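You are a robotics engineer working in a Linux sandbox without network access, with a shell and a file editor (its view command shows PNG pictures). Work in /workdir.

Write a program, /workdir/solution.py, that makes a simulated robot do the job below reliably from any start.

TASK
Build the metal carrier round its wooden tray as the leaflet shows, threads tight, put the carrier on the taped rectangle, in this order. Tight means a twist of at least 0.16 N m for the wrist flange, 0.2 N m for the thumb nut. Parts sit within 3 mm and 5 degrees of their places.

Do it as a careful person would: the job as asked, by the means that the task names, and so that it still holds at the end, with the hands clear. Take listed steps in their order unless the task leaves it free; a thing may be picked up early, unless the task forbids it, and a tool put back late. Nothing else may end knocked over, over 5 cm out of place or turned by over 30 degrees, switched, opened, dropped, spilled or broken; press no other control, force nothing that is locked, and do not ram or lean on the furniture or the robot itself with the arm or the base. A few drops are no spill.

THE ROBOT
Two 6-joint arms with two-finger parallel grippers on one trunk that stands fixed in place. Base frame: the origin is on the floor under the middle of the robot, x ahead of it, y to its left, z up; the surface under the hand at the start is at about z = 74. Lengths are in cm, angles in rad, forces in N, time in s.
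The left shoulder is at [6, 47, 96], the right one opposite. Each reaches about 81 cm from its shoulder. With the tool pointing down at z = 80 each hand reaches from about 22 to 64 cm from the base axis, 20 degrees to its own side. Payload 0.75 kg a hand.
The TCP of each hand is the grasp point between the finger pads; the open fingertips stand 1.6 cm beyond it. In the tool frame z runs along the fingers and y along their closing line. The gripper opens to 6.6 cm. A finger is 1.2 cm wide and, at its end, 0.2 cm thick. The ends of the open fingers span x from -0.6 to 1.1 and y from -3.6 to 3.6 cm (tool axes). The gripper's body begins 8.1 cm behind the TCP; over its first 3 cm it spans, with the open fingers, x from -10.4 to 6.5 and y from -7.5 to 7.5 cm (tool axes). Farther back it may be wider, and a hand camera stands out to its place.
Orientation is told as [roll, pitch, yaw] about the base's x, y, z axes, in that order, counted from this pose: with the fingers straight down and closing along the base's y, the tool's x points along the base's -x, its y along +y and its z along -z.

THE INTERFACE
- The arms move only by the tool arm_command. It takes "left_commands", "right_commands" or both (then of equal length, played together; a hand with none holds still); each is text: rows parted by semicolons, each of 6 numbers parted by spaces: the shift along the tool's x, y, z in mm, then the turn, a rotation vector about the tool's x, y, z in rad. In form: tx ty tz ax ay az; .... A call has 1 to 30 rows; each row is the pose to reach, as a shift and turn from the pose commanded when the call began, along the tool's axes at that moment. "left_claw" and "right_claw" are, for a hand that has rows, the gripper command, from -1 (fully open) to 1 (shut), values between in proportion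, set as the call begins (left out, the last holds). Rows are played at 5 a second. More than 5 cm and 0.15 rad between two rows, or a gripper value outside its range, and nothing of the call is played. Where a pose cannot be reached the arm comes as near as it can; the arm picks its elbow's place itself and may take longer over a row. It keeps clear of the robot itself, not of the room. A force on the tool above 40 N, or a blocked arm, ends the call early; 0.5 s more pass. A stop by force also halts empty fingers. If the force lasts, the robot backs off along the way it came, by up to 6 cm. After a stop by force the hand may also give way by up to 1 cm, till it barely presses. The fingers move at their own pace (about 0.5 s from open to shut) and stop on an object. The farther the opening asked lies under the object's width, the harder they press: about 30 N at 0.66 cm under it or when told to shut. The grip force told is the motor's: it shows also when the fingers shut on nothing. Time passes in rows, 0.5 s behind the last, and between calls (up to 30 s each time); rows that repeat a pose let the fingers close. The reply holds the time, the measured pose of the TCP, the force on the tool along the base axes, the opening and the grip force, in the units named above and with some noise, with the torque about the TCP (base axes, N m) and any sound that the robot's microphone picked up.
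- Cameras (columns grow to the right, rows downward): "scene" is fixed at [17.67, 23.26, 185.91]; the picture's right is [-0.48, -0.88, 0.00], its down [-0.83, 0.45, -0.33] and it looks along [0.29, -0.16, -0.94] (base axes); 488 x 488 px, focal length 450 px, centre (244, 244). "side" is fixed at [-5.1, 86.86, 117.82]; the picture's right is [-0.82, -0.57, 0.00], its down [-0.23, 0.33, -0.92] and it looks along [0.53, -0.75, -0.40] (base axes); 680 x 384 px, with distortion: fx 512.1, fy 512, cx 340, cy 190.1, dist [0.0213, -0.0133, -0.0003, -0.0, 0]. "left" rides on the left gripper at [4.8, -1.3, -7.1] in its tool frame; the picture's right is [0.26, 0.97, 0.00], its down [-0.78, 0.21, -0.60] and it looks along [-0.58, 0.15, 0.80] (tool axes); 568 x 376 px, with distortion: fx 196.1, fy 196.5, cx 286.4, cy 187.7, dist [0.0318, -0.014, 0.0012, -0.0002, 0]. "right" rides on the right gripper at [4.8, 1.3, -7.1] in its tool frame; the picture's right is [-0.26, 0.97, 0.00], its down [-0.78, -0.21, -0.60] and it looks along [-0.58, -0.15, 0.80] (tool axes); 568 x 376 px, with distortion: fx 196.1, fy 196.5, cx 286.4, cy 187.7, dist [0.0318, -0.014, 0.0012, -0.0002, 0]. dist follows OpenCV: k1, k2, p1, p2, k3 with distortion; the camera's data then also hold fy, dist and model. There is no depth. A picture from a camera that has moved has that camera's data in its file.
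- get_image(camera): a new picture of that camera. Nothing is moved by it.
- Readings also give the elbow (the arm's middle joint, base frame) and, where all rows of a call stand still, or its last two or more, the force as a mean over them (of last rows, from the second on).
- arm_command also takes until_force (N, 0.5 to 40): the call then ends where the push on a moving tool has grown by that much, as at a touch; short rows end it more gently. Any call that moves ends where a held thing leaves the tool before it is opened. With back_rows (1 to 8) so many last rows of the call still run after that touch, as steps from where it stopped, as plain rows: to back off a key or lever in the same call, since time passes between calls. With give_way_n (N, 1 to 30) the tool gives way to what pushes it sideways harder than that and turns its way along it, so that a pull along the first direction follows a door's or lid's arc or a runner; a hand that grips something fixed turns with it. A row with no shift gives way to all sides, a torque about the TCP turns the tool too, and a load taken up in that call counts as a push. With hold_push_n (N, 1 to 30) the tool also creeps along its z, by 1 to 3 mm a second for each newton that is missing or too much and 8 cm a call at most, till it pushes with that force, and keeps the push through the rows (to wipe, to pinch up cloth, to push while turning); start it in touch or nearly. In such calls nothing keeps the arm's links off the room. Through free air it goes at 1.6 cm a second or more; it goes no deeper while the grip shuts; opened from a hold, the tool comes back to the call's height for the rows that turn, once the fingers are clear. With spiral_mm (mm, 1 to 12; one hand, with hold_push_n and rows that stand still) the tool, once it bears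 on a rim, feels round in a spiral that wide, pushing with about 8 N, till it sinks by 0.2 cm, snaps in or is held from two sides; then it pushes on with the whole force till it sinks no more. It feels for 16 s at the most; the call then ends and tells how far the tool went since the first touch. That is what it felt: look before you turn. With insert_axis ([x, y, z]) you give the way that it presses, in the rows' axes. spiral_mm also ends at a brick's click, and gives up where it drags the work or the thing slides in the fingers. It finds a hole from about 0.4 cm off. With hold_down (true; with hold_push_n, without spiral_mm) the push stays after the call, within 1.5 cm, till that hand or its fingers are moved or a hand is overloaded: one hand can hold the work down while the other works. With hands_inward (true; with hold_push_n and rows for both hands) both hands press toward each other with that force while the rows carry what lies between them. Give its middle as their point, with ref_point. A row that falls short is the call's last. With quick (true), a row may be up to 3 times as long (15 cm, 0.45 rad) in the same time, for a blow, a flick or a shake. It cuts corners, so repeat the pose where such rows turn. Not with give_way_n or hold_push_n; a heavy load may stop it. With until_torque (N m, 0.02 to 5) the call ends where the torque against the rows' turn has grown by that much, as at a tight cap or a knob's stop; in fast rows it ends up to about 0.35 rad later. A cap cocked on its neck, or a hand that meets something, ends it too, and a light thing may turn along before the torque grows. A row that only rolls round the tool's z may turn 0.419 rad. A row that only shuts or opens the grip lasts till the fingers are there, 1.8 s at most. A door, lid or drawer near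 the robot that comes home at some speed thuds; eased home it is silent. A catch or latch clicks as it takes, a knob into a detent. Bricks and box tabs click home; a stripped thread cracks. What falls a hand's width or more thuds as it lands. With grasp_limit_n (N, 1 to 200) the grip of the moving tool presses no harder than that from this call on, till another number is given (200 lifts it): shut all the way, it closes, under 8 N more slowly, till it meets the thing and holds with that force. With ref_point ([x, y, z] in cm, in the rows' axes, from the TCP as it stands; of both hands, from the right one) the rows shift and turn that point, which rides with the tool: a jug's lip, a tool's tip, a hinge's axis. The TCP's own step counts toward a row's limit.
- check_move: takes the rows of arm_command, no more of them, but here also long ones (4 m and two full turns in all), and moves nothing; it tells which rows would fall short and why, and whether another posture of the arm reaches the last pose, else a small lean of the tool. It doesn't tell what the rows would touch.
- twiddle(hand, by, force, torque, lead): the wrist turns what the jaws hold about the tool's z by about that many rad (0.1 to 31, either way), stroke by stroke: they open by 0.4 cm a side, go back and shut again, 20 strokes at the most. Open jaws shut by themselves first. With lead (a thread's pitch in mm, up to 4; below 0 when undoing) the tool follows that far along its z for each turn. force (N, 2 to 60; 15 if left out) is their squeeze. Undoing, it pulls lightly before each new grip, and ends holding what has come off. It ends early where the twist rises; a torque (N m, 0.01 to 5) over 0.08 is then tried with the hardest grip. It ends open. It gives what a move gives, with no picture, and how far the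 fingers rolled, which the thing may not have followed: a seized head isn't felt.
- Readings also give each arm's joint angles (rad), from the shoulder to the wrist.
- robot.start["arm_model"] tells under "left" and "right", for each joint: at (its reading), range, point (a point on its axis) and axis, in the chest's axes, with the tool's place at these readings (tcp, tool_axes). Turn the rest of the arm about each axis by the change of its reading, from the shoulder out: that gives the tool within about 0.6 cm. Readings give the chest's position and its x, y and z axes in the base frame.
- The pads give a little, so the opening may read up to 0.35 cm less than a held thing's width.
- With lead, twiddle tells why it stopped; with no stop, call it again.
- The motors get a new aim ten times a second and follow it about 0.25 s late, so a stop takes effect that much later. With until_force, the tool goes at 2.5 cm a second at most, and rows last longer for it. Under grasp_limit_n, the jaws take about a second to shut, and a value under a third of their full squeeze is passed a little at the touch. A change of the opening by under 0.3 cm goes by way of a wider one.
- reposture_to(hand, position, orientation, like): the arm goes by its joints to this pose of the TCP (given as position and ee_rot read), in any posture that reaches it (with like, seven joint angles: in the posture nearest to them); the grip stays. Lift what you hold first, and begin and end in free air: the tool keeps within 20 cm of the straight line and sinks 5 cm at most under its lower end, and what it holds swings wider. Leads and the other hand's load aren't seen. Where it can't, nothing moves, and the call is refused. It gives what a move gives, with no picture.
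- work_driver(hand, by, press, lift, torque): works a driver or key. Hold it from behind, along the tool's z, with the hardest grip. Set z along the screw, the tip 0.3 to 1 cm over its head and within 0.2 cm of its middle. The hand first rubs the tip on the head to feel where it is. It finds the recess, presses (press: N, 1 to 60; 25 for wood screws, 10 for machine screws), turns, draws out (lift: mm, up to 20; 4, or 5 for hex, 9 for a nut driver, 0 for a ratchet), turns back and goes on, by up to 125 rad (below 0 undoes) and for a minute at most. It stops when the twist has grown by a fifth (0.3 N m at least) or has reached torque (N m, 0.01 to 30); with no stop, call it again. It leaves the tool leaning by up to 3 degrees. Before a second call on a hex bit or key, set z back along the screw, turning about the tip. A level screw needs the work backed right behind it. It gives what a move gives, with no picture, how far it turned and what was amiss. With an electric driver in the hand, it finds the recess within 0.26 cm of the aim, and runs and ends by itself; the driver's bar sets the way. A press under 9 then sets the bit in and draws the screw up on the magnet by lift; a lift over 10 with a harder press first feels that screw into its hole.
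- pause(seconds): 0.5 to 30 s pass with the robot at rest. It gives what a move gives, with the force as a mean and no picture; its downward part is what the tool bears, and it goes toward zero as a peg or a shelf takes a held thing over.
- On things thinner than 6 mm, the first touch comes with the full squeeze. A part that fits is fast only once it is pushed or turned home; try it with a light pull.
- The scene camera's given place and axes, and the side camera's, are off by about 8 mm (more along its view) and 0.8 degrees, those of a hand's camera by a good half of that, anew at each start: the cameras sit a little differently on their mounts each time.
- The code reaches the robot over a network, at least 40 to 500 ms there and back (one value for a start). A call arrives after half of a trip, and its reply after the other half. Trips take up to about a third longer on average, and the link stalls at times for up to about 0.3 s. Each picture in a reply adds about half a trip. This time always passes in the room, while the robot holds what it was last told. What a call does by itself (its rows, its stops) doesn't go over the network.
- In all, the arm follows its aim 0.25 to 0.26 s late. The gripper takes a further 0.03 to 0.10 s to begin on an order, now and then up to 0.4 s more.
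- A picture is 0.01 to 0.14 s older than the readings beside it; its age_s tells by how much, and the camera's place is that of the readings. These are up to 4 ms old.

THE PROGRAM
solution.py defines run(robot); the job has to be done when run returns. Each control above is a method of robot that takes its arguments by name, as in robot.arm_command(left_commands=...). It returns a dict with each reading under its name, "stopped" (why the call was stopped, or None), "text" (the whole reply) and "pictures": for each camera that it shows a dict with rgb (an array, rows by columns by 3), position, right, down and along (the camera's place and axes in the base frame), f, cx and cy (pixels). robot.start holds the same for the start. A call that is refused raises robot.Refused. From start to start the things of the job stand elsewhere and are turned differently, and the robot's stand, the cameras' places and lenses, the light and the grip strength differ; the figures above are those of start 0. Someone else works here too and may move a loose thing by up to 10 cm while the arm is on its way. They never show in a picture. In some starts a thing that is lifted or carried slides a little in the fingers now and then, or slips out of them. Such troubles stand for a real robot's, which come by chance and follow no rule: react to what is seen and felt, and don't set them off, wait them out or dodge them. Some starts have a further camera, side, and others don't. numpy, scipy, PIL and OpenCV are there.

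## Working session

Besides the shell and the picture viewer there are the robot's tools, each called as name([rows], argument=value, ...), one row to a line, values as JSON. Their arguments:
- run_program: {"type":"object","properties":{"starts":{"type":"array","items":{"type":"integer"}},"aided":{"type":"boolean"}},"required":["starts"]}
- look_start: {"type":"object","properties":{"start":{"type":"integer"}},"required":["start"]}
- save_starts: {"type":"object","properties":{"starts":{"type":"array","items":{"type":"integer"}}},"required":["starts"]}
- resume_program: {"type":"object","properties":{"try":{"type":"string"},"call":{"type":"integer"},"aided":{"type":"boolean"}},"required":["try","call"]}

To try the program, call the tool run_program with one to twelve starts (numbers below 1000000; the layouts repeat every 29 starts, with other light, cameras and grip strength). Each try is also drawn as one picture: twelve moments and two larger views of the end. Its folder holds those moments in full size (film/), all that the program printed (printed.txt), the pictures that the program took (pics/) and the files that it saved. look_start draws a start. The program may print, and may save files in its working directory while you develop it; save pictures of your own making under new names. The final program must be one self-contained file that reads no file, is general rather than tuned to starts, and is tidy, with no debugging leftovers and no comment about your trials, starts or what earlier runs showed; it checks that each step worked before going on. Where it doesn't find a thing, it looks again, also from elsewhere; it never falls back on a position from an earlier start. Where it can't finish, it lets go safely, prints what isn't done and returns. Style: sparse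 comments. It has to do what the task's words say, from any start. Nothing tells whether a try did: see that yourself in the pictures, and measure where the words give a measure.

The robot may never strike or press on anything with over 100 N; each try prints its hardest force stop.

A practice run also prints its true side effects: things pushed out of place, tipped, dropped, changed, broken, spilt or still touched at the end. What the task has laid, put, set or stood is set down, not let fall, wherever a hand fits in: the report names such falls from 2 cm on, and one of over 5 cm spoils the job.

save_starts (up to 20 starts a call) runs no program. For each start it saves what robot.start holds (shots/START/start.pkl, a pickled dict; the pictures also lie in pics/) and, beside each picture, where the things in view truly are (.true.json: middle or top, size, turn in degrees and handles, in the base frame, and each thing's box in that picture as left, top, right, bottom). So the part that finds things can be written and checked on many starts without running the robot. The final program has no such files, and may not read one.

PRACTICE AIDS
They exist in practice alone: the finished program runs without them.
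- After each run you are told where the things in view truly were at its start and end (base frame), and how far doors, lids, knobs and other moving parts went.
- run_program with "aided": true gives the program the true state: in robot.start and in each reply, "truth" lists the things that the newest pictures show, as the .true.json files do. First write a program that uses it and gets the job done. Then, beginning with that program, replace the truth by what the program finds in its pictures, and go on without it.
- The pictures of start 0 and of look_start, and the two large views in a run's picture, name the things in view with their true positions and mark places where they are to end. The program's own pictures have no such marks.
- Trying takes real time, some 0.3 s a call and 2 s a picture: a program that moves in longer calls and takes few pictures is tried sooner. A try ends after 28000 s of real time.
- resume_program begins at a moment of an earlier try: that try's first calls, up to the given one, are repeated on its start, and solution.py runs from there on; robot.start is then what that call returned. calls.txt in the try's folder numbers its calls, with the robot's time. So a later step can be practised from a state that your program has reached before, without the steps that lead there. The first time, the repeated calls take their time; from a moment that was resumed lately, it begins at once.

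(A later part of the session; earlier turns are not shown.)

```bash
cd /workdir && cat src/a_geom.py src/b_shape.py src/c_parts.py
```

```text
"""Builds the cartridge carrier as its leaflet shows and puts it on the taped rectangle."""
import copy
import functools
import itertools

import cv2
import numpy as np
from scipy.sparse.csgraph import dijkstra
from scipy.spatial import ConvexHull
from scipy.spatial.transform import Rotation

TABLE = 74.0
I3 = np.eye(3)
EX, EY, EZ = I3
DOWN = np.diag([-1.0, 1.0, -1.0])
PI = np.pi
norm = np.linalg.norm
rng = np.random.default_rng(0)


class Trouble(Exception):
    """A step did not work out."""


class Unseen(Trouble):
    def __init__(self, thing):
        super().__init__(f"the {thing.name} is not where it should be")
        self.thing = thing


# ---------------------------------------------------------------- geometry

def vec(*a):
    return np.array(a, float)


def grid(*axes):
    return np.stack(np.meshgrid(*axes, indexing="ij"), -1).reshape(-1, len(axes)).astype(float)


def unit(v):
    return v / (norm(v, axis=-1, keepdims=True) + 1e-12)


def wrap(a, period=2 * PI):
    return (a + period / 2) % period - period / 2


CROSS = np.array([np.cross(e, I3).T for e in I3])


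def skew(v):
    return (v @ CROSS.reshape(3, 9)).reshape(v.shape + (3,))


def exp(w):
    w = np.asarray(w, float)
    a = np.sqrt((w * w).sum(-1))[..., None, None] + 1e-12
    K = skew(w) / a
    return I3 + np.sin(a) * K + (1 - np.cos(a)) * K @ K


def log(R):
    return Rotation.from_matrix(R).as_rotvec()


def turn(axis, a):
    a = np.asarray(a, float)[..., None, None]
    return I3 + np.sin(a) * CROSS[axis] + (1 - np.cos(a)) * (CROSS[axis] @ CROSS[axis])


Rx, Ry, Rz = (functools.partial(turn, axis) for axis in range(3))


class Pose:
    """A place with a rotation, or an array of them."""

    def __init__(self, p=(0, 0, 0), R=I3):
        self.p, self.R = np.asarray(p, float), np.asarray(R, float)
        if self.p.shape[:-1] != self.R.shape[:-2]:
            shape = np.broadcast_shapes(self.p.shape[:-1], self.R.shape[:-2])
            self.p, self.R = np.broadcast_to(self.p, shape + (3,)), np.broadcast_to(self.R, shape + (3, 3))

    def __matmul__(self, o):
        return Pose(self.p + (self.R @ o.p[..., None])[..., 0], self.R @ o.R)

    def __call__(self, pts):
        pts = np.asarray(pts, float)
        return self.R @ pts + self.p if pts.ndim == 1 else pts @ self.R.swapaxes(-1, -2) + self.p[..., None, :]

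    def __getitem__(self, i):
        return Pose(self.p[i], self.R[i])

    @property
    def inv(self):
        back = self.R.swapaxes(-1, -2)
        return Pose(-(back @ self.p[..., None])[..., 0], back)

    @property
    def yaw(self):
        return np.arctan2(self.R[..., 1, 0], self.R[..., 0, 0])

    def shifted(self, d):
        return Pose(self.p + d, self.R)

    def nudged(self, x):
        """Shifted by x[:3] and turned about its own origin by x[3:], in the outer axes."""
        return Pose(self.p + x[..., :3], exp(x[..., 3:]) @ self.R)

    def minus(self, o):
        return np.concatenate([self.p - o.p, log(self.R @ o.R.swapaxes(-1, -2))], -1)


def flat(x, y, yaw=0.0, z=TABLE):
    return Pose(np.stack(np.broadcast_arrays(x, y, z), -1), Rz(yaw))


def both(R):
    """The rotation R for shifts and turns together."""
    return np.kron(np.eye(2), R)


def spread(*sigmas):
    return np.diag(np.square(sigmas))


# ---------------------------------------------------------------- kinematics

SHOULDER = {"left": vec(6, 47, 96), "right": vec(6, -47, 96)}
SIGN = {"left": -1, "right": 1}
UPPER, CRANK, FORE, WRIST = 30.59, 0.196, 30.0, 19.98


def chain(hand, q):
    """Tool pose, and each joint's axis and place, for six joint angles."""
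    s, q = SIGN[hand], np.moveaxis(q, -1, 0)
    R1 = Rz(s * q[0])
    R2 = R1 @ Ry(q[1] + CRANK)
    elbow = SHOULDER[hand] + UPPER * R2[..., 2]
    R3 = R2 @ Ry(q[2] - CRANK)
    wrist = elbow + FORE * R3[..., 2]
    R4 = R3 @ Rz(s * q[3])
    R6 = R4 @ Ry(q[4]) @ Rz(s * q[5])
    shoulder = SHOULDER[hand] + 0 * elbow
    axes = np.stack([s * R1[..., 2], R1[..., 1], R1[..., 1], s * R3[..., 2], R4[..., 1], s * R6[..., 2]], -2)
    return Pose(wrist + WRIST * R6[..., 2], R6), axes, np.stack([shoulder, shoulder, elbow, wrist, wrist, wrist], -2)


def stretch(hand, T):
    return norm(T.p - WRIST * T.R[..., 2] - SHOULDER[hand], axis=-1)


def joints(hand, T):
    s = SIGN[hand]
    x, y, z = np.moveaxis(T.p - WRIST * T.R[..., 2] - SHOULDER[hand], -1, 0)
    bend = np.arccos(np.clip((x * x + y * y + z * z - UPPER ** 2 - FORE ** 2) / (2 * UPPER * FORE), -1, 1))
    az = np.arctan2(y, x)
    up = np.arctan2(np.hypot(x, y), z) - np.arctan2(FORE * np.sin(bend), UPPER + FORE * np.cos(bend))
    M = (Rz(az) @ Ry(up + bend)).swapaxes(-1, -2) @ T.R
    return np.stack([s * az, up - CRANK, bend + CRANK, s * np.arctan2(M[..., 1, 2], M[..., 0, 2]),
                     np.arccos(np.clip(M[..., 2, 2], -1, 1)), s * np.arctan2(M[..., 2, 1], -M[..., 2, 0])], -1)


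# ---------------------------------------------------------------- shapes

GROUND, WARM, RED, BLUE, GREY, WHITE, DARK, TAPE, OTHER = range(9)
SIDES = (-1, 1)


def circle(c, r, n, axis=EZ):
    u = unit(np.cross(axis, EY if abs(axis[1]) < 0.9 else EX))
    t = np.arange(n)[:, None] * 2 * PI / n
    return np.asarray(c, float) + r * (np.cos(t) * u + np.sin(t) * np.cross(axis, u))


def oblong(x, y, z):
    return np.array([(-x, -y, z), (x, -y, z), (x, y, z), (-x, y, z)], float)


class Shape:
    """A rigid thing: edges and colours for the cameras, solids that hide things, boxes to keep clear of."""
    FACES = 12

    def __init__(self):
        self.lines, self.cones, self.cache = [], [], {}
        self.solids, self.boxes, self.spots = np.zeros((0, self.FACES, 4)), np.zeros((0, 2, 3)), np.zeros((0, 5))

    def line(self, a, b, w=1.0, n1=(0, 0, 0), n2=(0, 0, 0)):
        self.lines.append(np.r_[a, b, n1, n2, w].astype(float))

    def loop(self, pts, w=1.0, normal=(0, 0, 0)):
        for a, b in zip(pts, np.roll(pts, -1, 0)):
            self.line(a, b, w, normal, normal)

    def ring(self, c, r, w=1.0, axis=EZ):
        self.loop(circle(c, r * 1.006, 20, axis), w)

    def solid(self, pts, w=0.0):
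        pts = np.asarray(pts, float)
        eq = ConvexHull(pts).equations
        eq = eq[np.unique(eq.round(4) + 0.0, axis=0, return_index=True)[1]]
        self.solids = np.r_[self.solids, [np.r_[eq, np.tile([0, 0, 0, -1.0], (self.FACES - len(eq), 1))]]]
        on = np.abs(pts @ eq[:, :3].T + eq[:, 3]) < 1e-3
        for i, j in itertools.combinations(range(len(pts)), 2) if w else ():
            faces = np.flatnonzero(on[i] & on[j])
            if len(faces) == 2:
                self.line(pts[i], pts[j], w, eq[faces[0], :3], eq[faces[1], :3])

    def block(self, x, y, z, w=1.0):
        self.solid(grid(x, y, z), w)

    def cone(self, a, b, ra, rb=None, w=1.0, ends=(0, 0)):
        a, b, rb = vec(*a), vec(*b), rb or ra
        axis = unit(b - a)
        self.solid(np.r_[circle(a, ra * 0.98, 10, axis), circle(b, rb * 0.98, 10, axis)])
        self.cones.append((a, b, ra, rb, w))
        for c, r, e in ((a, ra, ends[0]), (b, rb, ends[1])):
            if e:
                self.ring(c, r, e, axis)

    def post(self, x, z, r, w=1.0, ends=(0, 1)):
        self.cone((x, 0, z[0]), (x, 0, z[1]), r, r, w, ends)

    def bulk(self, x, y, z):
        ends = np.c_[x, y, z]
        self.boxes = np.r_[self.boxes, [[ends.mean(0), np.abs(ends[1] - ends[0]) / 2]]]

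    def paint(self, pts, colour, w=1.0):
        pts = np.asarray(pts, float).reshape(-1, 3)
        self.spots = np.r_[self.spots, np.c_[pts, np.tile([colour, w / len(pts)], (len(pts), 1))]]

    def add(self, other, at):
        """Takes in another shape that stands at a pose within this one."""
        self.lines += [np.r_[at(L[:3]), at(L[3:6]), at.R @ L[6:9], at.R @ L[9:12], L[12]] for L in other.lines]
        self.cones += [(at(a), at(b), *rest) for a, b, *rest in other.cones]
        faces = other.solids[..., :3] @ at.R.T
        self.solids = np.r_[self.solids, np.dstack([faces, other.solids[..., 3] - faces @ at.p])]
        self.spots = np.r_[self.spots, np.c_[at(other.spots[:, :3]), other.spots[:, 3:] * (1, 0.2)]]
        return self

    def edges(self, eye, step):
        """Points, directions and weights of the edges that face the eye."""
        if step not in self.cache:
            out = [np.zeros((0, 13))]
            for L in self.lines:
                d = L[3:6] - L[:3]
                n = max(1, int(round(norm(d) / step)))
                rest = np.r_[unit(d), L[6:12], L[12] * min(1.0, norm(d) / n / step)]
                out.append(np.c_[L[:3] + (np.arange(n)[:, None] + 0.5) / n * d, np.tile(rest, (n, 1))])
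            self.cache[step] = np.vstack(out)
        E = self.cache[step]
        f1, f2 = (np.sum((eye - E[:, :3]) * E[:, i:i + 3], 1) for i in (6, 9))
        crease = (np.minimum(f1, f2) > 0) & (np.abs(f1 - f2) > 1e-9)
        out = [np.c_[E[:, :6], E[:, 12] * np.where(crease, 0.6, 1)][np.maximum(f1, f2) >= 0]]
        for a, b, ra, rb, w in self.cones:
            axis, length = unit(b - a), norm(b - a)
            along = (eye - a) @ axis
            off = eye - a - along * axis
            c = (ra + (rb - ra) * along / length) / (norm(off) + 1e-9)
            if w and abs(c) < 0.95:
                n = max(1, int(round(length / step)))
                t = (np.arange(n)[:, None] + 0.5) / n
                for s in SIDES:
                    r = c * unit(off) + s * np.sqrt(1 - c * c) * skew(axis) @ unit(off)
                    d = b + rb * r - a - ra * r
                    rest = np.r_[unit(d), w * min(1.0, length / n / step)]
                    out.append(np.c_[a + ra * r + t * d, np.tile(rest, (n, 1))])
        return np.vstack(out)

    def hides(self, eye, pts, margin):
        """Which points lie behind or inside this shape, seen from the eye."""
        S = self.solids.astype(np.float32)
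        at_eye = (S[:, :, :3] @ eye + S[:, :, 3] - margin).astype(np.float32)
        rate = S[:, :, :3] @ (pts - eye).T.astype(np.float32)
        rate[np.abs(rate) < 1e-7] = 1e-7
        t = -at_eye[:, :, None] / rate
        enter, leave = np.where(rate < 0, t, 0).max(1), np.where(rate > 0, t, 1).min(1)
        return (np.minimum(leave, 1) > np.maximum(enter, 0)).any(0)

    def balls(self):
        """Centres and radii of balls that cover the boxes."""
        if "balls" not in self.cache:
            out = []
            for middle, half in self.boxes:
                r = np.clip(half.min(), 0.15, 1.5)
                span = np.maximum(half - r, 0)
                pts = middle + grid(*(np.linspace(-s, s, 1 + int(np.ceil(2 * s / 2.2))) for s in span))
                out.append(np.c_[pts, np.full(len(pts), r)])
            self.cache["balls"] = np.vstack(out)
        return self.cache["balls"]


ROD, ROD_TOP, SLOT, HANDLE, HANDLE_Z, FRAME = 9.7, 17.8, 8.1, 12.9, 5.4, 0.3
PITCH, NIPPLE = 3.4, 5.5


def carrier_shape(x=10.6, y=9.38, win_x=5.54, win_y=7.84, ear_x=13.6, ear_y=4.48, post=3.8, bar=0.56, rod=0.29,
                  stop=1.35, tab=0.68, jaw=2.45, gap=0.22, flare=0.36, cheek=0.61):
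    S = Shape()
    S.block((-4, 4), (-10.8, -y), (0, tab))
    S.bulk((-x, x), (-10.8, y), (0, FRAME))
    for s in SIDES:
        for xs, ys in (((s * win_x, s * x), (-y, y)), ((-win_x, win_x), (s * win_y, s * y)),
                       ((s * x, s * ear_x), (-ear_y, ear_y))):
            S.loop(grid(xs, ys, [FRAME])[[0, 1, 3, 2]])
        S.block((-3, 3), (s * 9.1, s * 9.35), (FRAME, stop))
        S.post(s * ROD, (FRAME, ROD_TOP - 0.2), rod, ends=(0.5, 0))
        S.cone((s * ROD, 0, ROD_TOP - 0.2), (s * ROD, 0, ROD_TOP), rod, 0.2, ends=(0, 1))
        S.cone((s * HANDLE, 0.8 - post, HANDLE_Z), (s * HANDLE, post - 0.8, HANDLE_Z), bar)
        S.bulk((-3, 3), (s * 9.1, s * 9.35), (0, stop))
        S.bulk((s * ROD - 0.3, s * ROD + 0.3), (-0.3, 0.3), (0, ROD_TOP))
        S.bulk((s * HANDLE - 0.5, s * HANDLE + 0.5), (-4.3, 4.3), (HANDLE_Z - 0.5, HANDLE_Z + 0.5))
        for t in SIDES:
            S.bulk((s * HANDLE - 0.6, s * HANDLE + 0.6), (t * 3.2, t * 4.4), (0, HANDLE_Z))
            S.cone((s * HANDLE, t * post, 0.8), (s * HANDLE, t * post, HANDLE_Z - 0.8), bar)
            S.bulk((s * SLOT - cheek, s * SLOT + cheek), (t * 4.6, t * 7.1), (0, jaw))
            for k in SIDES:
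                S.solid([(s * SLOT + k * dx, t * dy, z) for dy in (4.6, 7.0)
                         for dx, z in ((gap, FRAME), (cheek, FRAME), (flare, jaw), (cheek, jaw))], 1)
    S.paint(grid((-3, -1.5, 0, 1.5, 3), [-10.1], [tab]), RED, 1.5)
    S.paint(grid((-9.5, -6.6, 6.6, 9.5), (-8, -3, 3, 8), [FRAME]), GREY, 1.5)
    S.paint(grid((-HANDLE, HANDLE), (-2.5, 0, 2.5), [HANDLE_Z]), DARK, 0.5)
    return S


def tray_shape(x=7.3, y=8.9, z=2.2, wall=0.31, floor=0.42, rib=0.98, rib_half=0.545, rib_x=6.85):
    S = Shape()
    S.block((-x, x), (-y, y), (0, floor), 0)
    S.bulk((-x, x), (-y, y), (0, floor))
    for outline in (oblong(x, y, z), oblong(x - wall, y - wall, z), oblong(x, y, 0)):
        S.loop(outline)
    for s in SIDES:
        for xs, ys in (((s * x, s * (x - wall)), (-y, y)), ((-x, x), (s * y, s * (y - wall)))):
            S.block(xs, ys, (0, z), 0)
            S.bulk(xs, ys, (0, z))
        for middle in (0.5 * s * PITCH, 1.5 * s * PITCH):
            S.block((-rib_x, rib_x), (middle - rib_half, middle + rib_half), (floor, rib))
        S.block((-rib_x, rib_x), (s * (2.5 * PITCH - rib_half), s * (y - wall)), (floor, rib))
    S.paint(grid((-6, -2, 2, 6), (-7.6, -2.5, 2.5, 7.6), [1.5]), WARM, 2)
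    S.paint(np.r_[grid((-9, 9), (-6, 0, 6), [0]), grid((-5, 0, 5), (-10.6, 10.6), [0])], GROUND, 0.7)
    return S


def cartridge_shape():
    S = Shape()
    S.cone((-6.8, 0, 0), (-6.68, 0, 0), 1.0, ends=(1.5, 0.5))
    S.cone((-6.25, 0, 0), (0.72, 0, 0), 1.04, 0.93, ends=(1, 0))
    S.cone((0.72, 0, 0), (1.6, 0, 0), 0.93, 0.7)
    S.cone((1.6, 0, 0), (3.04, 0, 0), 0.7, ends=(0, 1.5))
    S.cone((3.04, 0, 0), (4.3, 0, 0), 0.65, 0.6)
    S.cone((4.3, 0, 0), (5.5, 0, 0), 0.6, 0.47)
    S.cone((5.5, 0, 0), (6.8, 0, 0), 0.47, 0.05, w=2)
    S.bulk((-6.8, 2), (-1, 1), (-1, 1))
    S.bulk((2, 6.8), (-0.6, 0.6), (-0.6, 0.6))
    S.paint(grid((-6, -4, -2, 0, 2, 4, 5), (-0.45, 0.45), [0.3]), WARM)
    return S


def pad_shape(x=7.22, y=8.5, z=1.02, floor=0.3, rib=0.54):
    S = Shape()
    S.block((-x, x), (-y, y), (0, floor))
    S.bulk((-x, x), (-y, y), (0, floor))
    for middle in PITCH * np.arange(-2.5, 3):
        S.block((-x, x), np.clip((middle - rib, middle + rib), -y, y), (floor, z), 0.6)
    S.paint(grid((-5.5, 0, 5.5), PITCH * np.arange(-1.5, 2), [z]), DARK, 1)
    S.paint(grid((-6, -2, 2, 6), (-7.5, -3.4, 0, 3.4, 7.5), [z]), OTHER, 1)
    S.paint(np.r_[grid((-9, 9), (-6, 0, 6), [0]), grid((-5, 0, 5), (-10.3, 10.3), [0])], GROUND, 0.7)
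    return S


def plate_shape(x=0.2, y=6.6, z=15.0, shoulder=12.36, tab=4.0, a=3.48, az=11.58, bz=7.0, sill=2.17, c=1.45, cz=5.8,
                d=2.1, e=5.57, f=0.5, fz=6.7):
    S = Shape()
    for ys, zs in (((-y, y), (0, shoulder)), ((-tab, tab), (shoulder, z))):
        S.block((-x, x), ys, zs, 0)
        S.bulk((-x, x), ys, zs)
    half = [(y, 0), (y, shoulder), (tab, shoulder), (tab, z)]
    outline = half + [(-u, v) for u, v in half[::-1]]
    holes = [[(-a, az), (a, az), (0, bz)], [(-c, sill), (c, sill), (0, cz)]]
    holes += [[(s * d, sill), (s * e, sill), (s * f, fz)] for s in SIDES]
    for s in SIDES:
        S.loop([(s * x, u, v) for u, v in outline])
        for hole in holes:
            S.loop([(s * x, u, v) for u, v in hole], 0.5, s * EX)
    for u, v in outline:
        S.line((-x, u, v), (x, u, v), 2)
    S.paint(grid([0], (-3, 0, 3), [z]), OTHER)
    return S


def rack_shape(x=4.5, y=7.03, z=2.7, board=0.9, slot=2.5, gap=0.25):
    S = Shape()
    S.block((-x, x), (-y, y), (0, board))
    S.bulk((-x, x), (-y, y), (0, z))
    for xs in ((-x, -slot - gap), (gap - slot, slot - gap), (slot + gap, x)):
        S.block(xs, (-y, y), (board, z))
    S.paint(grid((-3.5, 0, 3.5), (-6, -2, 2, 6), [z]), WARM, 2)
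    S.paint(np.r_[grid((-6.5, 6.5), (-5, 0, 5), [0]), grid((-3, 3), (-9, 9), [0])], GROUND, 0.7)
    return S


def head_shape(x=10.8, y=1.97, bar=0.68, hole=0.34, body_x=3.52, body_y=1.81, body=3.26, k0=4.49, k1=6.56, ky=1.63,
               kz=2.86, nut=0.71, nut_z=3.16, nipple=0.34, nipple_z=4.3, stud=0.3, stud_z=4.6):
    S = Shape()
    S.block((-x, x), (-y, y), (0, bar))
    S.block((-body_x, body_x), (-body_y, body_y), (bar, body))
    S.post(0, (body, stud_z), stud, ends=(0.5, 1))
    S.bulk((-x, x), (-y, y), (0, bar))
    S.bulk((-k1, k1), (-body_y, body_y), (0, body))
    for s in SIDES:
        S.ring((s * ROD, 0, bar), hole, 2)
        S.block((s * k0, s * k1), (-ky, ky), (bar, kz))
        S.post(s * NIPPLE, (nut_z, nipple_z), nipple)
        S.ring((s * NIPPLE, 0, nut_z), nut)
    for u in (-NIPPLE, 0, NIPPLE):
        S.bulk((u - 0.35, u + 0.35), (-0.35, 0.35), (body, stud_z))
    S.paint(grid((-NIPPLE, NIPPLE), [0], [nut_z + 0.3]), WARM, 0.6)
    S.paint(grid((-9.5, -8, 8, 9.5), (-1.1, 1.1), [bar]), GREY, 1)
    S.paint(grid((-3, -1, 1, 3), (-1, 1), [body]), OTHER, 1)
    S.paint(np.r_[grid((-8, -3, 3, 8), (-4.5, 4.5), [0]), grid((-12.5, 12.5), [0], [0])], GROUND, 1)
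    return S


def round_shape(r, z, colour):
    S = Shape()
    S.bulk((-r, r), (-r, r), (0, z))
    S.paint(circle((0, 0, z), 0.6 * r, 6), colour, 2)
    S.paint(circle((0, 0, z), r + 0.9, 10), GROUND, 1)
    return S


def nut_shape(r=1.26, z=1.5, hole=0.34, under=0.55):
    S = round_shape(r, z, WARM)
    S.post(0, (under, z), r, ends=(0.5, 1))
    S.ring((0, 0, z), hole, 1.5)
    return S


def flange_shape(r=2.1, z=3.6, under=2.6, stem=1.12):
    S = round_shape(r, z, GREY)
    S.post(0, (under, z), r, 0.6, ends=(0.4, 1))
    S.post(0, (0, under), stem, 0.5, ends=(0.4, 0))
    return S


def coupler_shape(r=0.77, z=2.9, sleeve=1.25, neck=0.67, collar=0.75, under=2.62, hole=0.32):
    S = round_shape(r, z, BLUE)
    S.post(0, (0, sleeve), r, 0.6, ends=(0.6, 0.3))
    S.post(0, (sleeve, under), neck, 0.6, ends=(0, 0))
    S.post(0, (under, z), collar, ends=(1, 1))
    S.ring((0, 0, z), hole)
    return S


def tape_shape(x=16.5, y=12.5, band=1.2):
    S = Shape()
    S.loop(oblong(x, y, 0))
    S.loop(oblong(x - band, y - band, 0))
    corners = oblong(x - band / 2, y - band / 2, 0)
    S.paint(np.linspace(corners, np.roll(corners, 1, 0), 7), TAPE)
    return S


def leaflet_shape(y=21.0, run=15.3, z=25.4):
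    S = Shape()
    corners = np.array([(0, -y, 0), (0, y, 0), (run, y, z), (run, -y, z)], float)
    S.loop(corners)
    S.solid(np.r_[corners + 0.1 * EX, [(2 * run, -y, 0), (2 * run, y, 0)]])
    for t in np.arange(0, 1, 0.125):
        S.bulk((t * run, 2 * run), (-y, y), (0, (t + 0.125) * z))
    rim = corners.mean(0) + (corners - corners.mean(0)) * 0.93
    S.paint(np.linspace(rim, np.roll(rim, 1, 0), 6), WHITE, 2)
    S.paint(grid([-2], np.linspace(-19, 19, 8), [0]), GROUND, 1)
    return S


TIP = vec(0.43, 0, 1.5)


@functools.cache
def finger_shape(width):
    S = Shape()
    for s in SIDES:
        def at(x, z, out=0.0):
            return vec(x, s * (width / 2 + 0.1 - 0.107 * z + out), z)
        S.line(at(0.89, 1.5), at(-0.04, 1.5), 2)
        S.line(at(-0.04, 1.5), at(-2.29, -4.5))
        S.line(at(0.3, -0.21), at(-1.49, -5), 0.6)
        S.line(at(0.3, -0.21), at(1.07, -4.16), 0.6)
        S.line(at(0.89, 1.5, 0.3), at(1.65, -2.35, 1.6))
        S.solid([at(x, z, out) for xs, z, thick in (((-0.04, 0.89), 1.5, 0.3), ((-3.04, 2.8), -6.5, 3.1))
                 for x in xs for out in (0, thick)])
    return S


@functools.cache
def hand_balls(hand, width):
    """Balls that cover the hand in the tool's frame, with more to spare the farther back they lie."""
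    out = []
    for back in (0.15, 0.55, 1.1, 1.8, 2.7, 3.9, 5.5, 7.3):
        r = 0.15 + 0.17 * back
        for s, x in itertools.product(SIDES, np.linspace(r - 0.04 - 0.375 * back, 0.89 + 0.2 * back - r, 3)):
            out.append((x, s * (width / 2 - 0.06 + 0.107 * back + r), 1.5 - back, r + 0.12 * max(back - 2, 0)))
    side = 1.3 * SIGN[hand]
    return np.r_[out, grid((-1.3, 1.3), np.linspace(-6, 6, 7), [-9.2], [2.2]), grid([0], (-2.5, 2.5), [-11.5], [3.6]),
                 grid((-8.7, -6, -3.5), (-1.2, 1.2), [-11.5], [2.9]), grid([0], [0], (-15, -18, -21), [3.9]),
                 [(5.3, side, -8.3, 2.0), (3.6, side, -9.6, 2.2)]]
```

```bash
cd /workdir && cat src/d_vision.py src/e_world.py src/f_arm.py
```

```text
# ---------------------------------------------------------------- vision

def ramp(x, a, b):
    return np.clip((x - a) / (b - a), 0, 1)


class View:
    """A picture with its lens; its pose has x to the right, y down and z along the view."""

    def __init__(self, pic):
        self.rgb = np.asarray(pic["rgb"])
        u, _, vt = np.linalg.svd(np.c_[pic["right"], pic["down"], pic["along"]])
        self.told = self.pose = Pose(pic["position"], u @ vt)
        self.f = vec(pic["f"], pic.get("fy", pic["f"]))
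        self.c = vec(pic["cx"], pic["cy"]) - 0.5
        self.dist = np.array(pic.get("dist", np.zeros(5)), float)
        self.size = vec(*self.rgb.shape[1::-1])
        self.smooth = cv2.GaussianBlur(self.rgb.astype(np.float32), (0, 0), 0.7)
        r, g, b = cv2.split(self.smooth)
        total = r + g + b + 40
        self.feat = cv2.merge([np.sqrt(total / 3) / 5, 4 * (2 * g - r - b) / total, 2.5 * (r - b) / total])
        self.maps = {}

    def project(self, P):
        x, y = (P[..., i] / np.maximum(P[..., 2], 0.5) for i in (0, 1))
        k1, k2, p1, p2, _ = self.dist
        r2 = np.minimum(x * x + y * y, 3.5)
        k = 1 + k1 * r2 + k2 * r2 * r2
        return np.stack([x * k + 2 * p1 * x * y + p2 * (r2 + 2 * x * x),
                         y * k + p1 * (r2 + 2 * y * y) + 2 * p2 * x * y], -1) * self.f + self.c

    def inside(self, uv, border=3):
        return np.all((uv > border) & (uv < self.size - 1 - border), -1)

    def pick(self, maps, layer, uv, outside):
        at = np.clip(uv + 0.5, 0, self.size - 1).astype(int)
        return np.where(self.inside(uv, 0), maps[layer, at[..., 1], at[..., 0]], outside)

    def soften(self, name, size):
        """The maps of that name, each spread over so many pixels."""
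        if (name, size) not in self.maps:
            disc = cv2.getStructuringElement(cv2.MORPH_ELLIPSE, (2 * int(size / 3) + 1,) * 2)
            self.maps[name, size] = np.array([cv2.GaussianBlur(cv2.dilate(m, disc), (0, 0), 0.35 * size)
                                              for m in getattr(self, name)])
        return self.maps[name, size]

    def oriented(self):
        """For 12 directions, how much of an edge with that normal lies at each pixel."""
        gx, gy = (cv2.Sobel(self.feat, cv2.CV_32F, i, 1 - i, ksize=3) / 8 for i in (1, 0))
        xx, xy, yy = (sum(cv2.split(m)) for m in (gx * gx, gx * gy, gy * gy))
        length = np.hypot(xx - yy, 2 * xy) + 1e-9
        power, c, s = (xx + yy) / (xx + yy + 0.05 ** 2), (xx - yy) / length / 2, xy / length
        turns = np.arange(12, dtype=np.float32) * np.float32(PI / 6)
        return [power * np.square(np.square(np.square(0.5 + c * np.cos(a) + s * np.sin(a)))) for a in turns]

    def colours(self):
        """How much each pixel has of each colour, with the table's green as the white balance."""
        r, g, b = cv2.split(self.smooth + 5)
        u, v, light = np.log(r / g), np.log(b / g), (r + g + b) / 3
        green = (u < -0.13) & (v < -0.07) & (v > -0.35) & (g > 55)
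        level = 105.0
        if green.sum() > 2000:
            u, v, level = u - np.median(u[green]) - 0.25, v - np.median(v[green]) - 0.18, np.median(light[green])
        out = np.zeros((9,) + u.shape, np.float32)
        out[TAPE] = ramp(-v, 0.4, 0.65) * ramp(u, 0.24, 0.14)
        fringe = ramp(-v, 0.15, 0.25) * ramp(u + 0.4 * v, -0.18, -0.26)
        out[DARK] = ramp(light / level, 0.8, 0.55)
        out[GROUND] = np.maximum(ramp(np.hypot(u + 0.25, v + 0.18), 0.19, 0.09), np.maximum(out[TAPE], fringe))
        out[RED] = ramp(u, 0.3, 0.55) * ramp(v, -0.5, -0.3)
        out[WARM] = ramp(u - v, 0.15, 0.4) * ramp(u, -0.04, 0.1) * (1 - out[RED])
        out[BLUE] = ramp(v - u, 0.2, 0.5)
        out[GREY] = ramp(np.hypot(u, v), 0.26, 0.14) * ramp(light / level, 0.5, 0.7)
        out[WHITE] = out[GREY] * ramp(light / level, 1.1, 1.4)
        out[OTHER] = 1 - out[GROUND]
        return out


def unhidden(view, pts, others):
    """Which points of the camera's frame are in the picture with nothing before them."""
    seen = (pts[:, 2] > 2) & view.inside(view.project(pts))
    for shape, rel, margin in others:
        back = rel.inv
        seen[seen] = ~shape.hides(back.p, back(pts[seen]), margin)
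    return seen


def visible(view, shape, rel, others, px=4.0):
    """Place, direction and weight of the edge points that show of a shape at pose rel in the camera's frame."""
    step = 0.1 * 1.5 ** round(np.log(max(px * max(norm(rel.p), 9) / view.f[0], 0.1) / 0.1) / np.log(1.5))
    E = shape.edges(rel.inv.p, round(step, 3))
    return E[unhidden(view, rel(E[:, :3]), [*others, (shape, rel, -0.02)])]


def normals(view, E, rel):
    P = rel(E[:, :3])
    uv = view.project(P)
    t = (view.project(P + 0.01 * E[:, 3:6] @ rel.R.T) - uv) / 0.01
    w = E[:, 6] * np.minimum(norm(t, axis=1) * P[:, 2] / view.f[0], 1)
    t = unit(t)
    return P, uv, np.c_[-t[:, 1], t[:, 0]], w


def slopes(view, P, n, origin):
    """How far each point moves along its normal in the picture as its body is nudged."""
    uv = view.project(P)
    g = np.stack([np.sum((view.project(P + 0.01 * e) - uv) * n, 1) / 0.01 for e in I3], 1)
    return np.c_[g, np.cross(P - origin, g)]


def matches(view, E, rel, sigma):
    """Soft matches to the picture's edges: residuals in pixels, weights, slopes, and the share matched."""
    P, uv, n, w = normals(view, E, rel)
    reach = int(2.5 * sigma + 2)
    s = np.arange(-reach, reach + 0.01, 0.5)
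    at = uv[:, None, None] + s[:, None, None] * n[:, None, None] + vec(-1.5, 0, 1.5)[:, None] * (n[:, ::-1] * (1, -1))[:, None, None]
    at = at.reshape(len(E), -1, 2).astype(np.float32)
    F = cv2.remap(view.feat, at, None, cv2.INTER_LINEAR, borderMode=cv2.BORDER_REPLICATE)
    F = F.reshape(len(E), len(s), 3, 3).mean(2)
    g = norm(F[:, 2:] - F[:, :-2], axis=2)
    a, b, c = g[:, :-2], g[:, 1:-1], g[:, 2:]
    peak = (b >= a) & (b > c)
    off = s[2:-2] + 0.25 * np.where(peak, (a - c) / np.minimum(a - 2 * b + c, -1e-9), 0)
    p = peak * b ** 2 / (b ** 2 + 0.05 ** 2) * (0.5 + np.minimum(b, 0.4) / 0.8) * np.exp(-0.5 * (off / sigma) ** 2)
    total = p.sum(1)
    share = w @ np.minimum(p.max(1) / 0.5, 1) / (w.sum() + 1e-9)
    return (p * off).sum(1) / (total + 1e-9), w * total / (total + 0.12), slopes(view, P, n, rel.p), share


def tint(view, spots, rels, maps=None):
    """How well the colours of the picture suit the spots, for each of the poses."""
    if not len(spots):
        return np.full(rels.p.shape[:-1], 0.5)
    maps = view.colours if maps is None else maps
    return view.pick(maps, spots[:, 3].astype(int), view.project(rels(spots[:, :3])), 0.4) @ spots[:, 4] / spots[:, 4].sum()


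def peaks(points, scores, apart, count):
    """Indices of the best scores that lie apart from each other."""
    out, scores = [], scores.copy()
    while len(out) < count and scores.max() > -np.inf:
        out.append(scores.argmax())
        scores[np.abs(points - points[out[-1]]).max(1) < apart] = -np.inf
    return out


def rough_poses(view, E, spots, rel, root):
    """Searches the poses that root allows, from coarse to fine; gives the best few, in units of root."""
    E = E[::1 + len(E) // 140]
    P, _, n, w = normals(view, E, rel)
    J = slopes(view, P, n, rel.p) @ root
    power, axes = np.linalg.eigh(2 * J.T @ (J * w[:, None]) / w.sum())
    scale = np.sqrt(np.maximum(power, 1e-6))
    layer = np.round(np.arctan2(n[:, 1], n[:, 0]) * 12 / PI).astype(int) % 12
    kept, reach = np.zeros((1, 6)), 2.6 * scale
    for size, count in ((12, 14), (6, 8), (3, 3)):
        steps = np.floor(reach / size + 0.4)
        if size > 3 and len(kept) * np.prod(2 * np.floor(2 * reach / size + 0.4) + 1) < 5000:
            continue
        stride = size * max(1.0, (len(kept) * np.prod(2 * steps + 1) / 12000) ** 0.3)
        near = grid(*(stride * np.arange(-k, k + 1) for k in np.floor(reach / stride + 0.4)))
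        tried = (kept[:, None] + near).reshape(-1, 6)
        Z = (tried / scale) @ axes.T
        rels = rel.nudged(Z @ root.T)
        score = view.pick(view.soften("oriented", size), layer, view.project(rels(E[:, :3])), 0.2) @ w / w.sum()
        score += 0.4 * tint(view, spots, rels) - 0.006 * (Z * Z).sum(1)
        kept, reach = tried[peaks(tried, score, 1.5 * size, count)], np.minimum(reach, 0.6 * stride)
    return (kept / scale) @ axes.T


class Fit:
    """The pose of a shape in the camera's frame, fitted to the picture from a guess with a covariance."""

    def __init__(self, view, shape, guess, cov, others=()):
        self.rel, self.share, self.tint, self.seen, self.part, self.score = guess, 0.0, 0.0, 0.0, 0.0, -1.0
        E = visible(view, shape, guess, others, 5.0)
        if E[:, 6].sum() < 3:
            return
        root = np.linalg.cholesky(cov)
        spots = shape.spots[unhidden(view, guess(shape.spots[:, :3]), others)]
        tries = [self.refine(view, shape, guess, root, z, others, spots, (2.5, 2, 1.5))
                 for z in rough_poses(view, E, spots, guess, root)]
        z = max(tries, key=lambda t: t[0])[1]
        self.score, z = self.refine(view, shape, guess, root, z, others, spots, (1.2, 1, 1))
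        self.off = norm(z)
        E = shape.edges(self.rel.inv.p, 0.506)
        E = E[~shape.hides(self.rel.inv.p, E[:, :3], -0.02)]
        self.part = E[unhidden(view, self.rel(E[:, :3]), others), 6].sum() / (E[:, 6].sum() + 1e-9)

    def refine(self, view, shape, guess, root, z, others, spots, sigmas):
        self.rel = guess.nudged(root @ z)
        E = visible(view, shape, self.rel, others, 3.5)
        self.seen = E[:, 6].sum()
        if self.seen < 3:
            return -1.0, z
        for sigma in sigmas:
            r, w, J, self.share = matches(view, E, self.rel, sigma)
            w = w * 0.6 / sigma ** 2
            self.info, self.pull = J.T @ (J * w[:, None]), J.T @ (w * r)
            self.at = self.rel
            z = z + np.linalg.solve(root.T @ self.info @ root + np.eye(6), root.T @ self.pull - z)
            self.rel = guess.nudged(root @ z)
        self.tint = float(tint(view, spots, self.rel))
        return self.share + 0.4 * self.tint - 0.006 * z @ z, z


# ---------------------------------------------------------------- things and cameras

def lever(d):
    """How a nudge of one point acts on a point that lies d from it."""
    out = np.eye(6)
    out[:3, 3:] = -skew(d)
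    return out


class Mark:
    """Where a thing stands on the table, for as long as nothing moves it."""
    LOOSE = spread(3, 3, 0.01, 0.001, 0.001, 0.3)

    def __init__(self, pose, shift=0.3, turn=0.03):
        self.first = self.pose = flat(*pose.p[:2], pose.yaw)
        self.cov = spread(shift, shift, 0.01, 0.001, 0.001, turn)


class Thing:
    """A part; it stands on the table at its mark, or rides on its base (a hand or another thing) at rel."""

    def __init__(self, name, shape, period):
        self.name, self.shape, self.period = name, shape, period
        self.base = self.rel = self.mark = self.play = self.last = None
        self.radius = norm(np.abs(shape.boxes).sum(1), axis=1).max() if len(shape.boxes) else 0.0

    @property
    def known(self):
        return self.mark is not None or isinstance(self.base, Arm) or self.base is not None and self.base.known

    @property
    def pose(self):
        return self.mark.pose if self.base is None else self.base.pose @ self.rel

    def stand(self, pose, shift=0.3, turn=0.03):
        self.base, self.mark = None, Mark(pose, shift, turn)

    def ride(self, base, rel, play):
        self.base, self.rel, self.play, self.mark = base, rel, play, None

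    def lose(self):
        self.last = self.pose.p
        self.base = self.mark = None

    def on(self, other):
        return self is other or self.base is other or isinstance(self.base, Thing) and self.base.on(other)


class Eye:
    """The scene camera, with what is known of its errors: x[6:] nudges it."""
    DOUBT = vec(*[1e-3] * 6, 1.0, 1.0, 1.8, 0.012, 0.012, 0.012)

    def __init__(self, name, mount):
        self.name, self.mount, self.x, self.cov = name, mount, np.zeros(12), spread(*self.DOUBT)

    def angles_of(self, view):
        return np.zeros(6)

    def camera(self, q):
        """The camera's pose, and how each error nudges it."""
        return self.mount.nudged(self.x[6:]), np.c_[np.zeros((6, 6)), np.eye(6)]


class Sighting:
    """What one picture says of a mark, or of the fingers where there is none."""

    def __init__(self, eye, q, mark, fit):
        self.eye, self.q, self.mark = eye, q, mark
        self.rel = fit.at.nudged(np.linalg.solve(fit.info + spread(0.5, 0.5, 0.5, 8, 8, 8), fit.pull))
        arm = lever(self.rel.p)
        noise = arm @ spread(*[0.03] * 3, *[0.0012] * 3) @ arm.T + spread(0.02, 0.02, 0.003 * norm(self.rel.p), *[0.003] * 3)
        self.weight = np.linalg.solve(np.eye(6) + fit.info @ noise, fit.info)

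    def terms(self):
        """The miss, and its slopes by the eye's errors and by the mark's pose."""
        cam, J = self.eye.camera(self.q)
        if self.mark is None:
            pose, J[:, :6] = chain(self.eye.name, self.q + self.eye.x[:6])[0], 0
        else:
            pose = self.mark.pose
        into = both(cam.R.T)
        return (cam.inv @ pose).minus(self.rel), -into @ lever(pose.p - cam.p) @ J, into


def adjust(eyes, sightings, rounds=2):
    """Finds the errors of arms and cameras, and the marks, that agree best with all sightings."""
    marks = list({id(s.mark): s.mark for s in sightings if s.mark}.values())
    ends = np.cumsum([0] + [12] * len(eyes) + [6] * len(marks))
    slot = {id(o): np.arange(a, b) for o, a, b in zip(eyes + marks, ends, ends[1:])}
    prior = 1 / np.concatenate([e.DOUBT ** 2 for e in eyes] + [np.diag(Mark.LOOSE)] * len(marks))
    for again in range(rounds):
        H = np.diag(prior)
        b = -prior * np.concatenate([e.x for e in eyes] + [m.pose.minus(m.first) for m in marks])
        for s in sightings:
            miss, J, by_mark = s.terms()
            at = slot[id(s.eye)]
            if s.mark:
                J, at = np.c_[J, by_mark], np.r_[at, slot[id(s.mark)]]
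            s.miss = miss @ s.weight @ miss
            W = s.weight / (1 + s.miss / 15) if again or hasattr(s, "used") else s.weight
            H[np.ix_(at, at)] += J.T @ W @ J
            b[at] -= J.T @ W @ miss
            s.used = True
        cov = np.linalg.inv(H)
        step = cov @ b
        for o in eyes + marks:
            at = slot[id(o)]
            o.cov = cov[np.ix_(at, at)]
            if o in eyes:
                o.x = o.x + step[at]
            else:
                o.pose = o.pose.nudged(step[at])


# ---------------------------------------------------------------- the arms

LOW = vec(-1.7, -1.2, 0.55, -1.6, 0.14, -2.93)
HIGH = vec(1.9, 1.15, 2.7, 1.6, 1.95, 2.93)
OPEN = 6.6


class Arm(Eye):
    """An arm with its hand camera; x[:6] are the errors of its joint readings."""
    DOUBT = vec(0.012, 0.012, 0.015, 0.05, 0.05, 0.08, 0.4, 0.45, 0.45, 0.006, 0.006, 0.006)

    def __init__(self, robot, name):
        self.robot, self.name = robot, name
        self.read(robot.start)
        self.stick, self.unsure = np.zeros(6), spread(*[0] * 6, 0.0005, 0.002, *[0.001] * 4)
        self.guess_aim(chain(name, self.q + self.lead(self.q, 0))[0], 0.15)
        picture = robot.start["pictures"].get(name) or robot.get_image(camera=name)["pictures"][name]
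        super().__init__(name, self.told.inv @ View(picture).told)

    def read(self, reply):
        roll, pitch, yaw = reply[self.name + "_ee_rot"]
        self.told = Pose(reply[self.name + "_position"], Rz(yaw) @ Ry(pitch) @ Rx(roll) @ DOWN)
        self.q, self.width = joints(self.name, self.told), reply[self.name + "_gripper_width"]
        self.reply = reply

    def angles_of(self, view):
        self.q = joints(self.name, view.told @ self.mount.inv)
        return self.q

    def camera(self, q):
        tool, axes, points = chain(self.name, q + self.x[:6])
        cam = tool @ self.mount.nudged(self.x[6:])
        return cam, np.c_[np.c_[np.cross(axes, cam.p - points), axes].T, both(tool.R)]

    @property
    def angles(self):
        return self.q + self.x[:6]

    @property
    def pose(self):
        return chain(self.name, self.angles)[0]

    def strain(self, T):
        """How awkward these tool poses are for the arm; infinite where it cannot take them."""
        q = joints(self.name, T) - self.x[:6]
        reach = stretch(self.name, T)
        reach = np.maximum(reach, np.sqrt(UPPER ** 2 + FORE ** 2 + 2 * UPPER * FORE * np.cos(q[..., 2] - CRANK)))
        cost = (np.maximum(reach - 52, 0) / 4) ** 2 + 2 * np.maximum(reach - 57, 0) ** 2 + 0.5 * q[..., 3] ** 2
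        cost += (np.maximum(0.6 - q[..., 4], 0) / 0.35) ** 2 + (np.maximum(np.abs(q[..., 5]) - 2.4, 0) / 0.6) ** 2
        return np.where(np.all((q > LOW) & (q < HIGH), -1) & (reach < 59.3), cost, np.inf)

    def lead(self, q, way):
        """By how much the aims must lead the joints, against weight and friction, to move them that way."""
        tool, _, points = chain(self.name, q)
        out = Rz(SIGN[self.name] * q[..., 0])[..., :1]
        levers = (np.stack([points[..., 2, :], points[..., 3, :], tool.p], -2) - SHOULDER[self.name]) @ out
        loads = levers[..., 0] @ np.array([(0, 0.016, -0.04, 0, 0, 0), (0, 0.016, 0.052, 0, -0.1, 0),
                                           (0, 0.009, -0.012, 0, 0.1, 0)])
        sag = vec(0, 0.6, -3, 0, 0, 0) - vec(0, 16, 2.6, 0, 1.6, 0) * loads
        stick = vec(2.4, 8.7, 4.5, 3, 4, 2.8) + vec(0, 7, 2.3, 0, 0, 0) * loads
        return (sag + way * stick) / 1000 + way * self.stick

    def guess_aim(self, aim, doubt):
        """The readings do not tell the pose last commanded, so it is estimated along with the friction."""
        self.aim = aim
        self.unsure[:6], self.unsure[:, :6] = 0, 0
        self.unsure[:6, :6] = spread(*[doubt] * 3, *[doubt / 40] * 3)

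    def learn(self, way):
        q = joints(self.name, self.aim)
        tool, axes, points = chain(self.name, q)
        back = np.linalg.inv(np.c_[np.cross(axes, tool.p - points), axes].T)
        H, moved = np.c_[-back, np.diag(way)], way != 0
        S = (H @ self.unsure @ H.T + back @ spread(*[0.07] * 3, *[0.0025] * 3) @ back.T + 2e-6 * np.eye(6))[moved][:, moved]
        miss = (q - self.lead(self.q, way) - self.q)[moved]
        surprise = miss @ np.linalg.solve(S, miss)
        if surprise > 30:
            self.unsure[:6, :6] += spread(*[0.05] * 3, *[0.001] * 3)
        gain = self.unsure @ H[moved].T @ np.linalg.inv(S) / max(1, surprise / 30)
        step = gain @ miss
        self.aim, self.stick = self.aim.nudged(step[:6]), self.stick + step[6:]
        self.unsure = self.unsure - gain @ H[moved] @ self.unsure + spread(*[0.005] * 3, *[1e-4] * 3, *[1e-5] * 6)

    def play(self, aims, opening=None, **options):
        """Sends aims, as the motors read them; tells whether all of them were played."""
        if opening is not None:
            options[self.name + "_claw"] = float(np.clip(1 - 2 * opening / OPEN, -1, 1))
        for i in range(0, len(aims.p), 30):
            rel, end = self.aim.inv @ aims[i:i + 30], aims[i:i + 30][-1]
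            rows = ";".join(" ".join(f"{v:.5f}" for v in row) for row in np.c_[10 * rel.p, log(rel.R)])
            self.read(self.robot.arm_command(**{self.name + "_commands": rows}, **options))
            if "now the measured" in self.reply["text"]:
                self.guess_aim(self.told, 0.1)
                return False
            if self.reply["stopped"] or "out of reach" in self.reply["text"]:
                self.guess_aim(self.told, 0.5)
                return False
            carry = np.eye(12)
            carry[:6, :6] = lever(end.p - self.aim.p)
            self.aim, self.unsure = end, carry @ self.unsure @ carry.T
        return True

    def follow(self, legs, step=3.2, free=True, **options):
        """Goes along runs of joint angles; free says that the tool meets nothing on the way."""
        rows, last = [], joints(self.name, self.aim)
        for leg in legs:
            way = np.diff(leg, axis=0)
            way = np.sign(way) * (np.abs(way) * len(way) > 0.0008)
            q = leg[1:] - self.x[:6]
            aims = np.r_[[last], q + self.lead(q, way)]
            aims[:, 2] = np.maximum(aims[:, 2], 0.5)
            T = chain(self.name, aims)[0]
            d = T[1:].minus(T[:-1])
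            pace = np.max([norm(d[:, :3], axis=1) / step, norm(d[:, 3:], axis=1) / min(0.135, 0.07 * step),
                           np.abs(np.diff(aims[:, :3], axis=0)).max(1) / min(0.1, 0.035 * step)], 0)
            s = np.r_[0, np.cumsum(pace + 1e-9)]
            n = int(s[-1]) + 1
            marks = np.linspace(0, s[-1], n + 1)[1:]
            if n > 2:
                marks = np.interp(np.r_[np.arange(0.5, n), n], np.arange(n + 1), np.r_[0, marks])
            rows += [[np.interp(m, s, column) for column in aims.T] for m in marks]
            last = aims[-1]
        before = self.angles
        done = self.play(chain(self.name, np.array(rows + rows[-1:]))[0], **options)
        if done and free:
            far = np.abs(leg[-1] - leg[-8:][0]) > 0.004
            self.learn(way[-1] * far * ((self.angles - before) * way[-1] > 0.003 if len(legs) == 1 else 1))
        return done

    def straight(self, goal, start=None):
        start = start or self.pose
        d = goal.minus(start)
        count = 2 + int(norm(d[:3]) / 0.4 + norm(d[3:]) / 0.03)
        return joints(self.name, start.nudged(np.linspace(0, 1, count)[:, None] * d))

    def line(self, goal, step=1.5, **options):
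        if stretch(self.name, goal) > 60:
            raise Trouble(f"the {self.name} arm does not reach far enough")
        return self.follow([self.straight(goal)], step, **options)

    def rise(self, height, step=0.8):
        """Goes straight up, and inward as far as the arm's length demands."""
        goal = self.pose.shifted(height * EZ)
        while stretch(self.name, goal) > 59.5:
            goal = goal.shifted(0.1 * unit((SHOULDER[self.name] - goal.p) * (1, 1, 0)))
        return self.line(goal, step, free=False)

    def settle(self, goal, points=(TIP,), within=0.07, height=0.15, tries=5):
        """Corrects the pose till the given points of the tool are where the goal has them."""
        target = joints(self.name, goal)
        for i in range(tries + 1):
            miss = self.pose(points) - goal(points)
            if norm(miss[:, :2], axis=1).max() < within and np.abs(miss[:, 2]).max() < height:
                return True
            if i < tries:
                error = target - self.angles
                self.follow([np.array([self.angles, self.angles + error * (np.abs(error) > 0.0009)])], 1.5)
        return False

    def rest(self, rows=2, opening=None, **options):
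        """Lets each joint rest in the middle of its friction."""
        aim = chain(self.name, self.q + self.lead(self.q, 0))[0]
        d = aim.minus(self.aim)
        n = 1 + int(norm(d[:3]) / 3 + norm(d[3:]) / 0.1)
        return self.play(self.aim.nudged(np.minimum(np.arange(1, n + rows) / n, 1)[:, None] * d), opening, **options)

    def jaws(self, opening, rows=3, **options):
        return self.rest(rows, opening, **options)

    def twiddle(self, **options):
        self.read(self.robot.twiddle(hand=self.name, **options))
        self.guess_aim(self.told, 0.5)
        return self.reply["text"]
```

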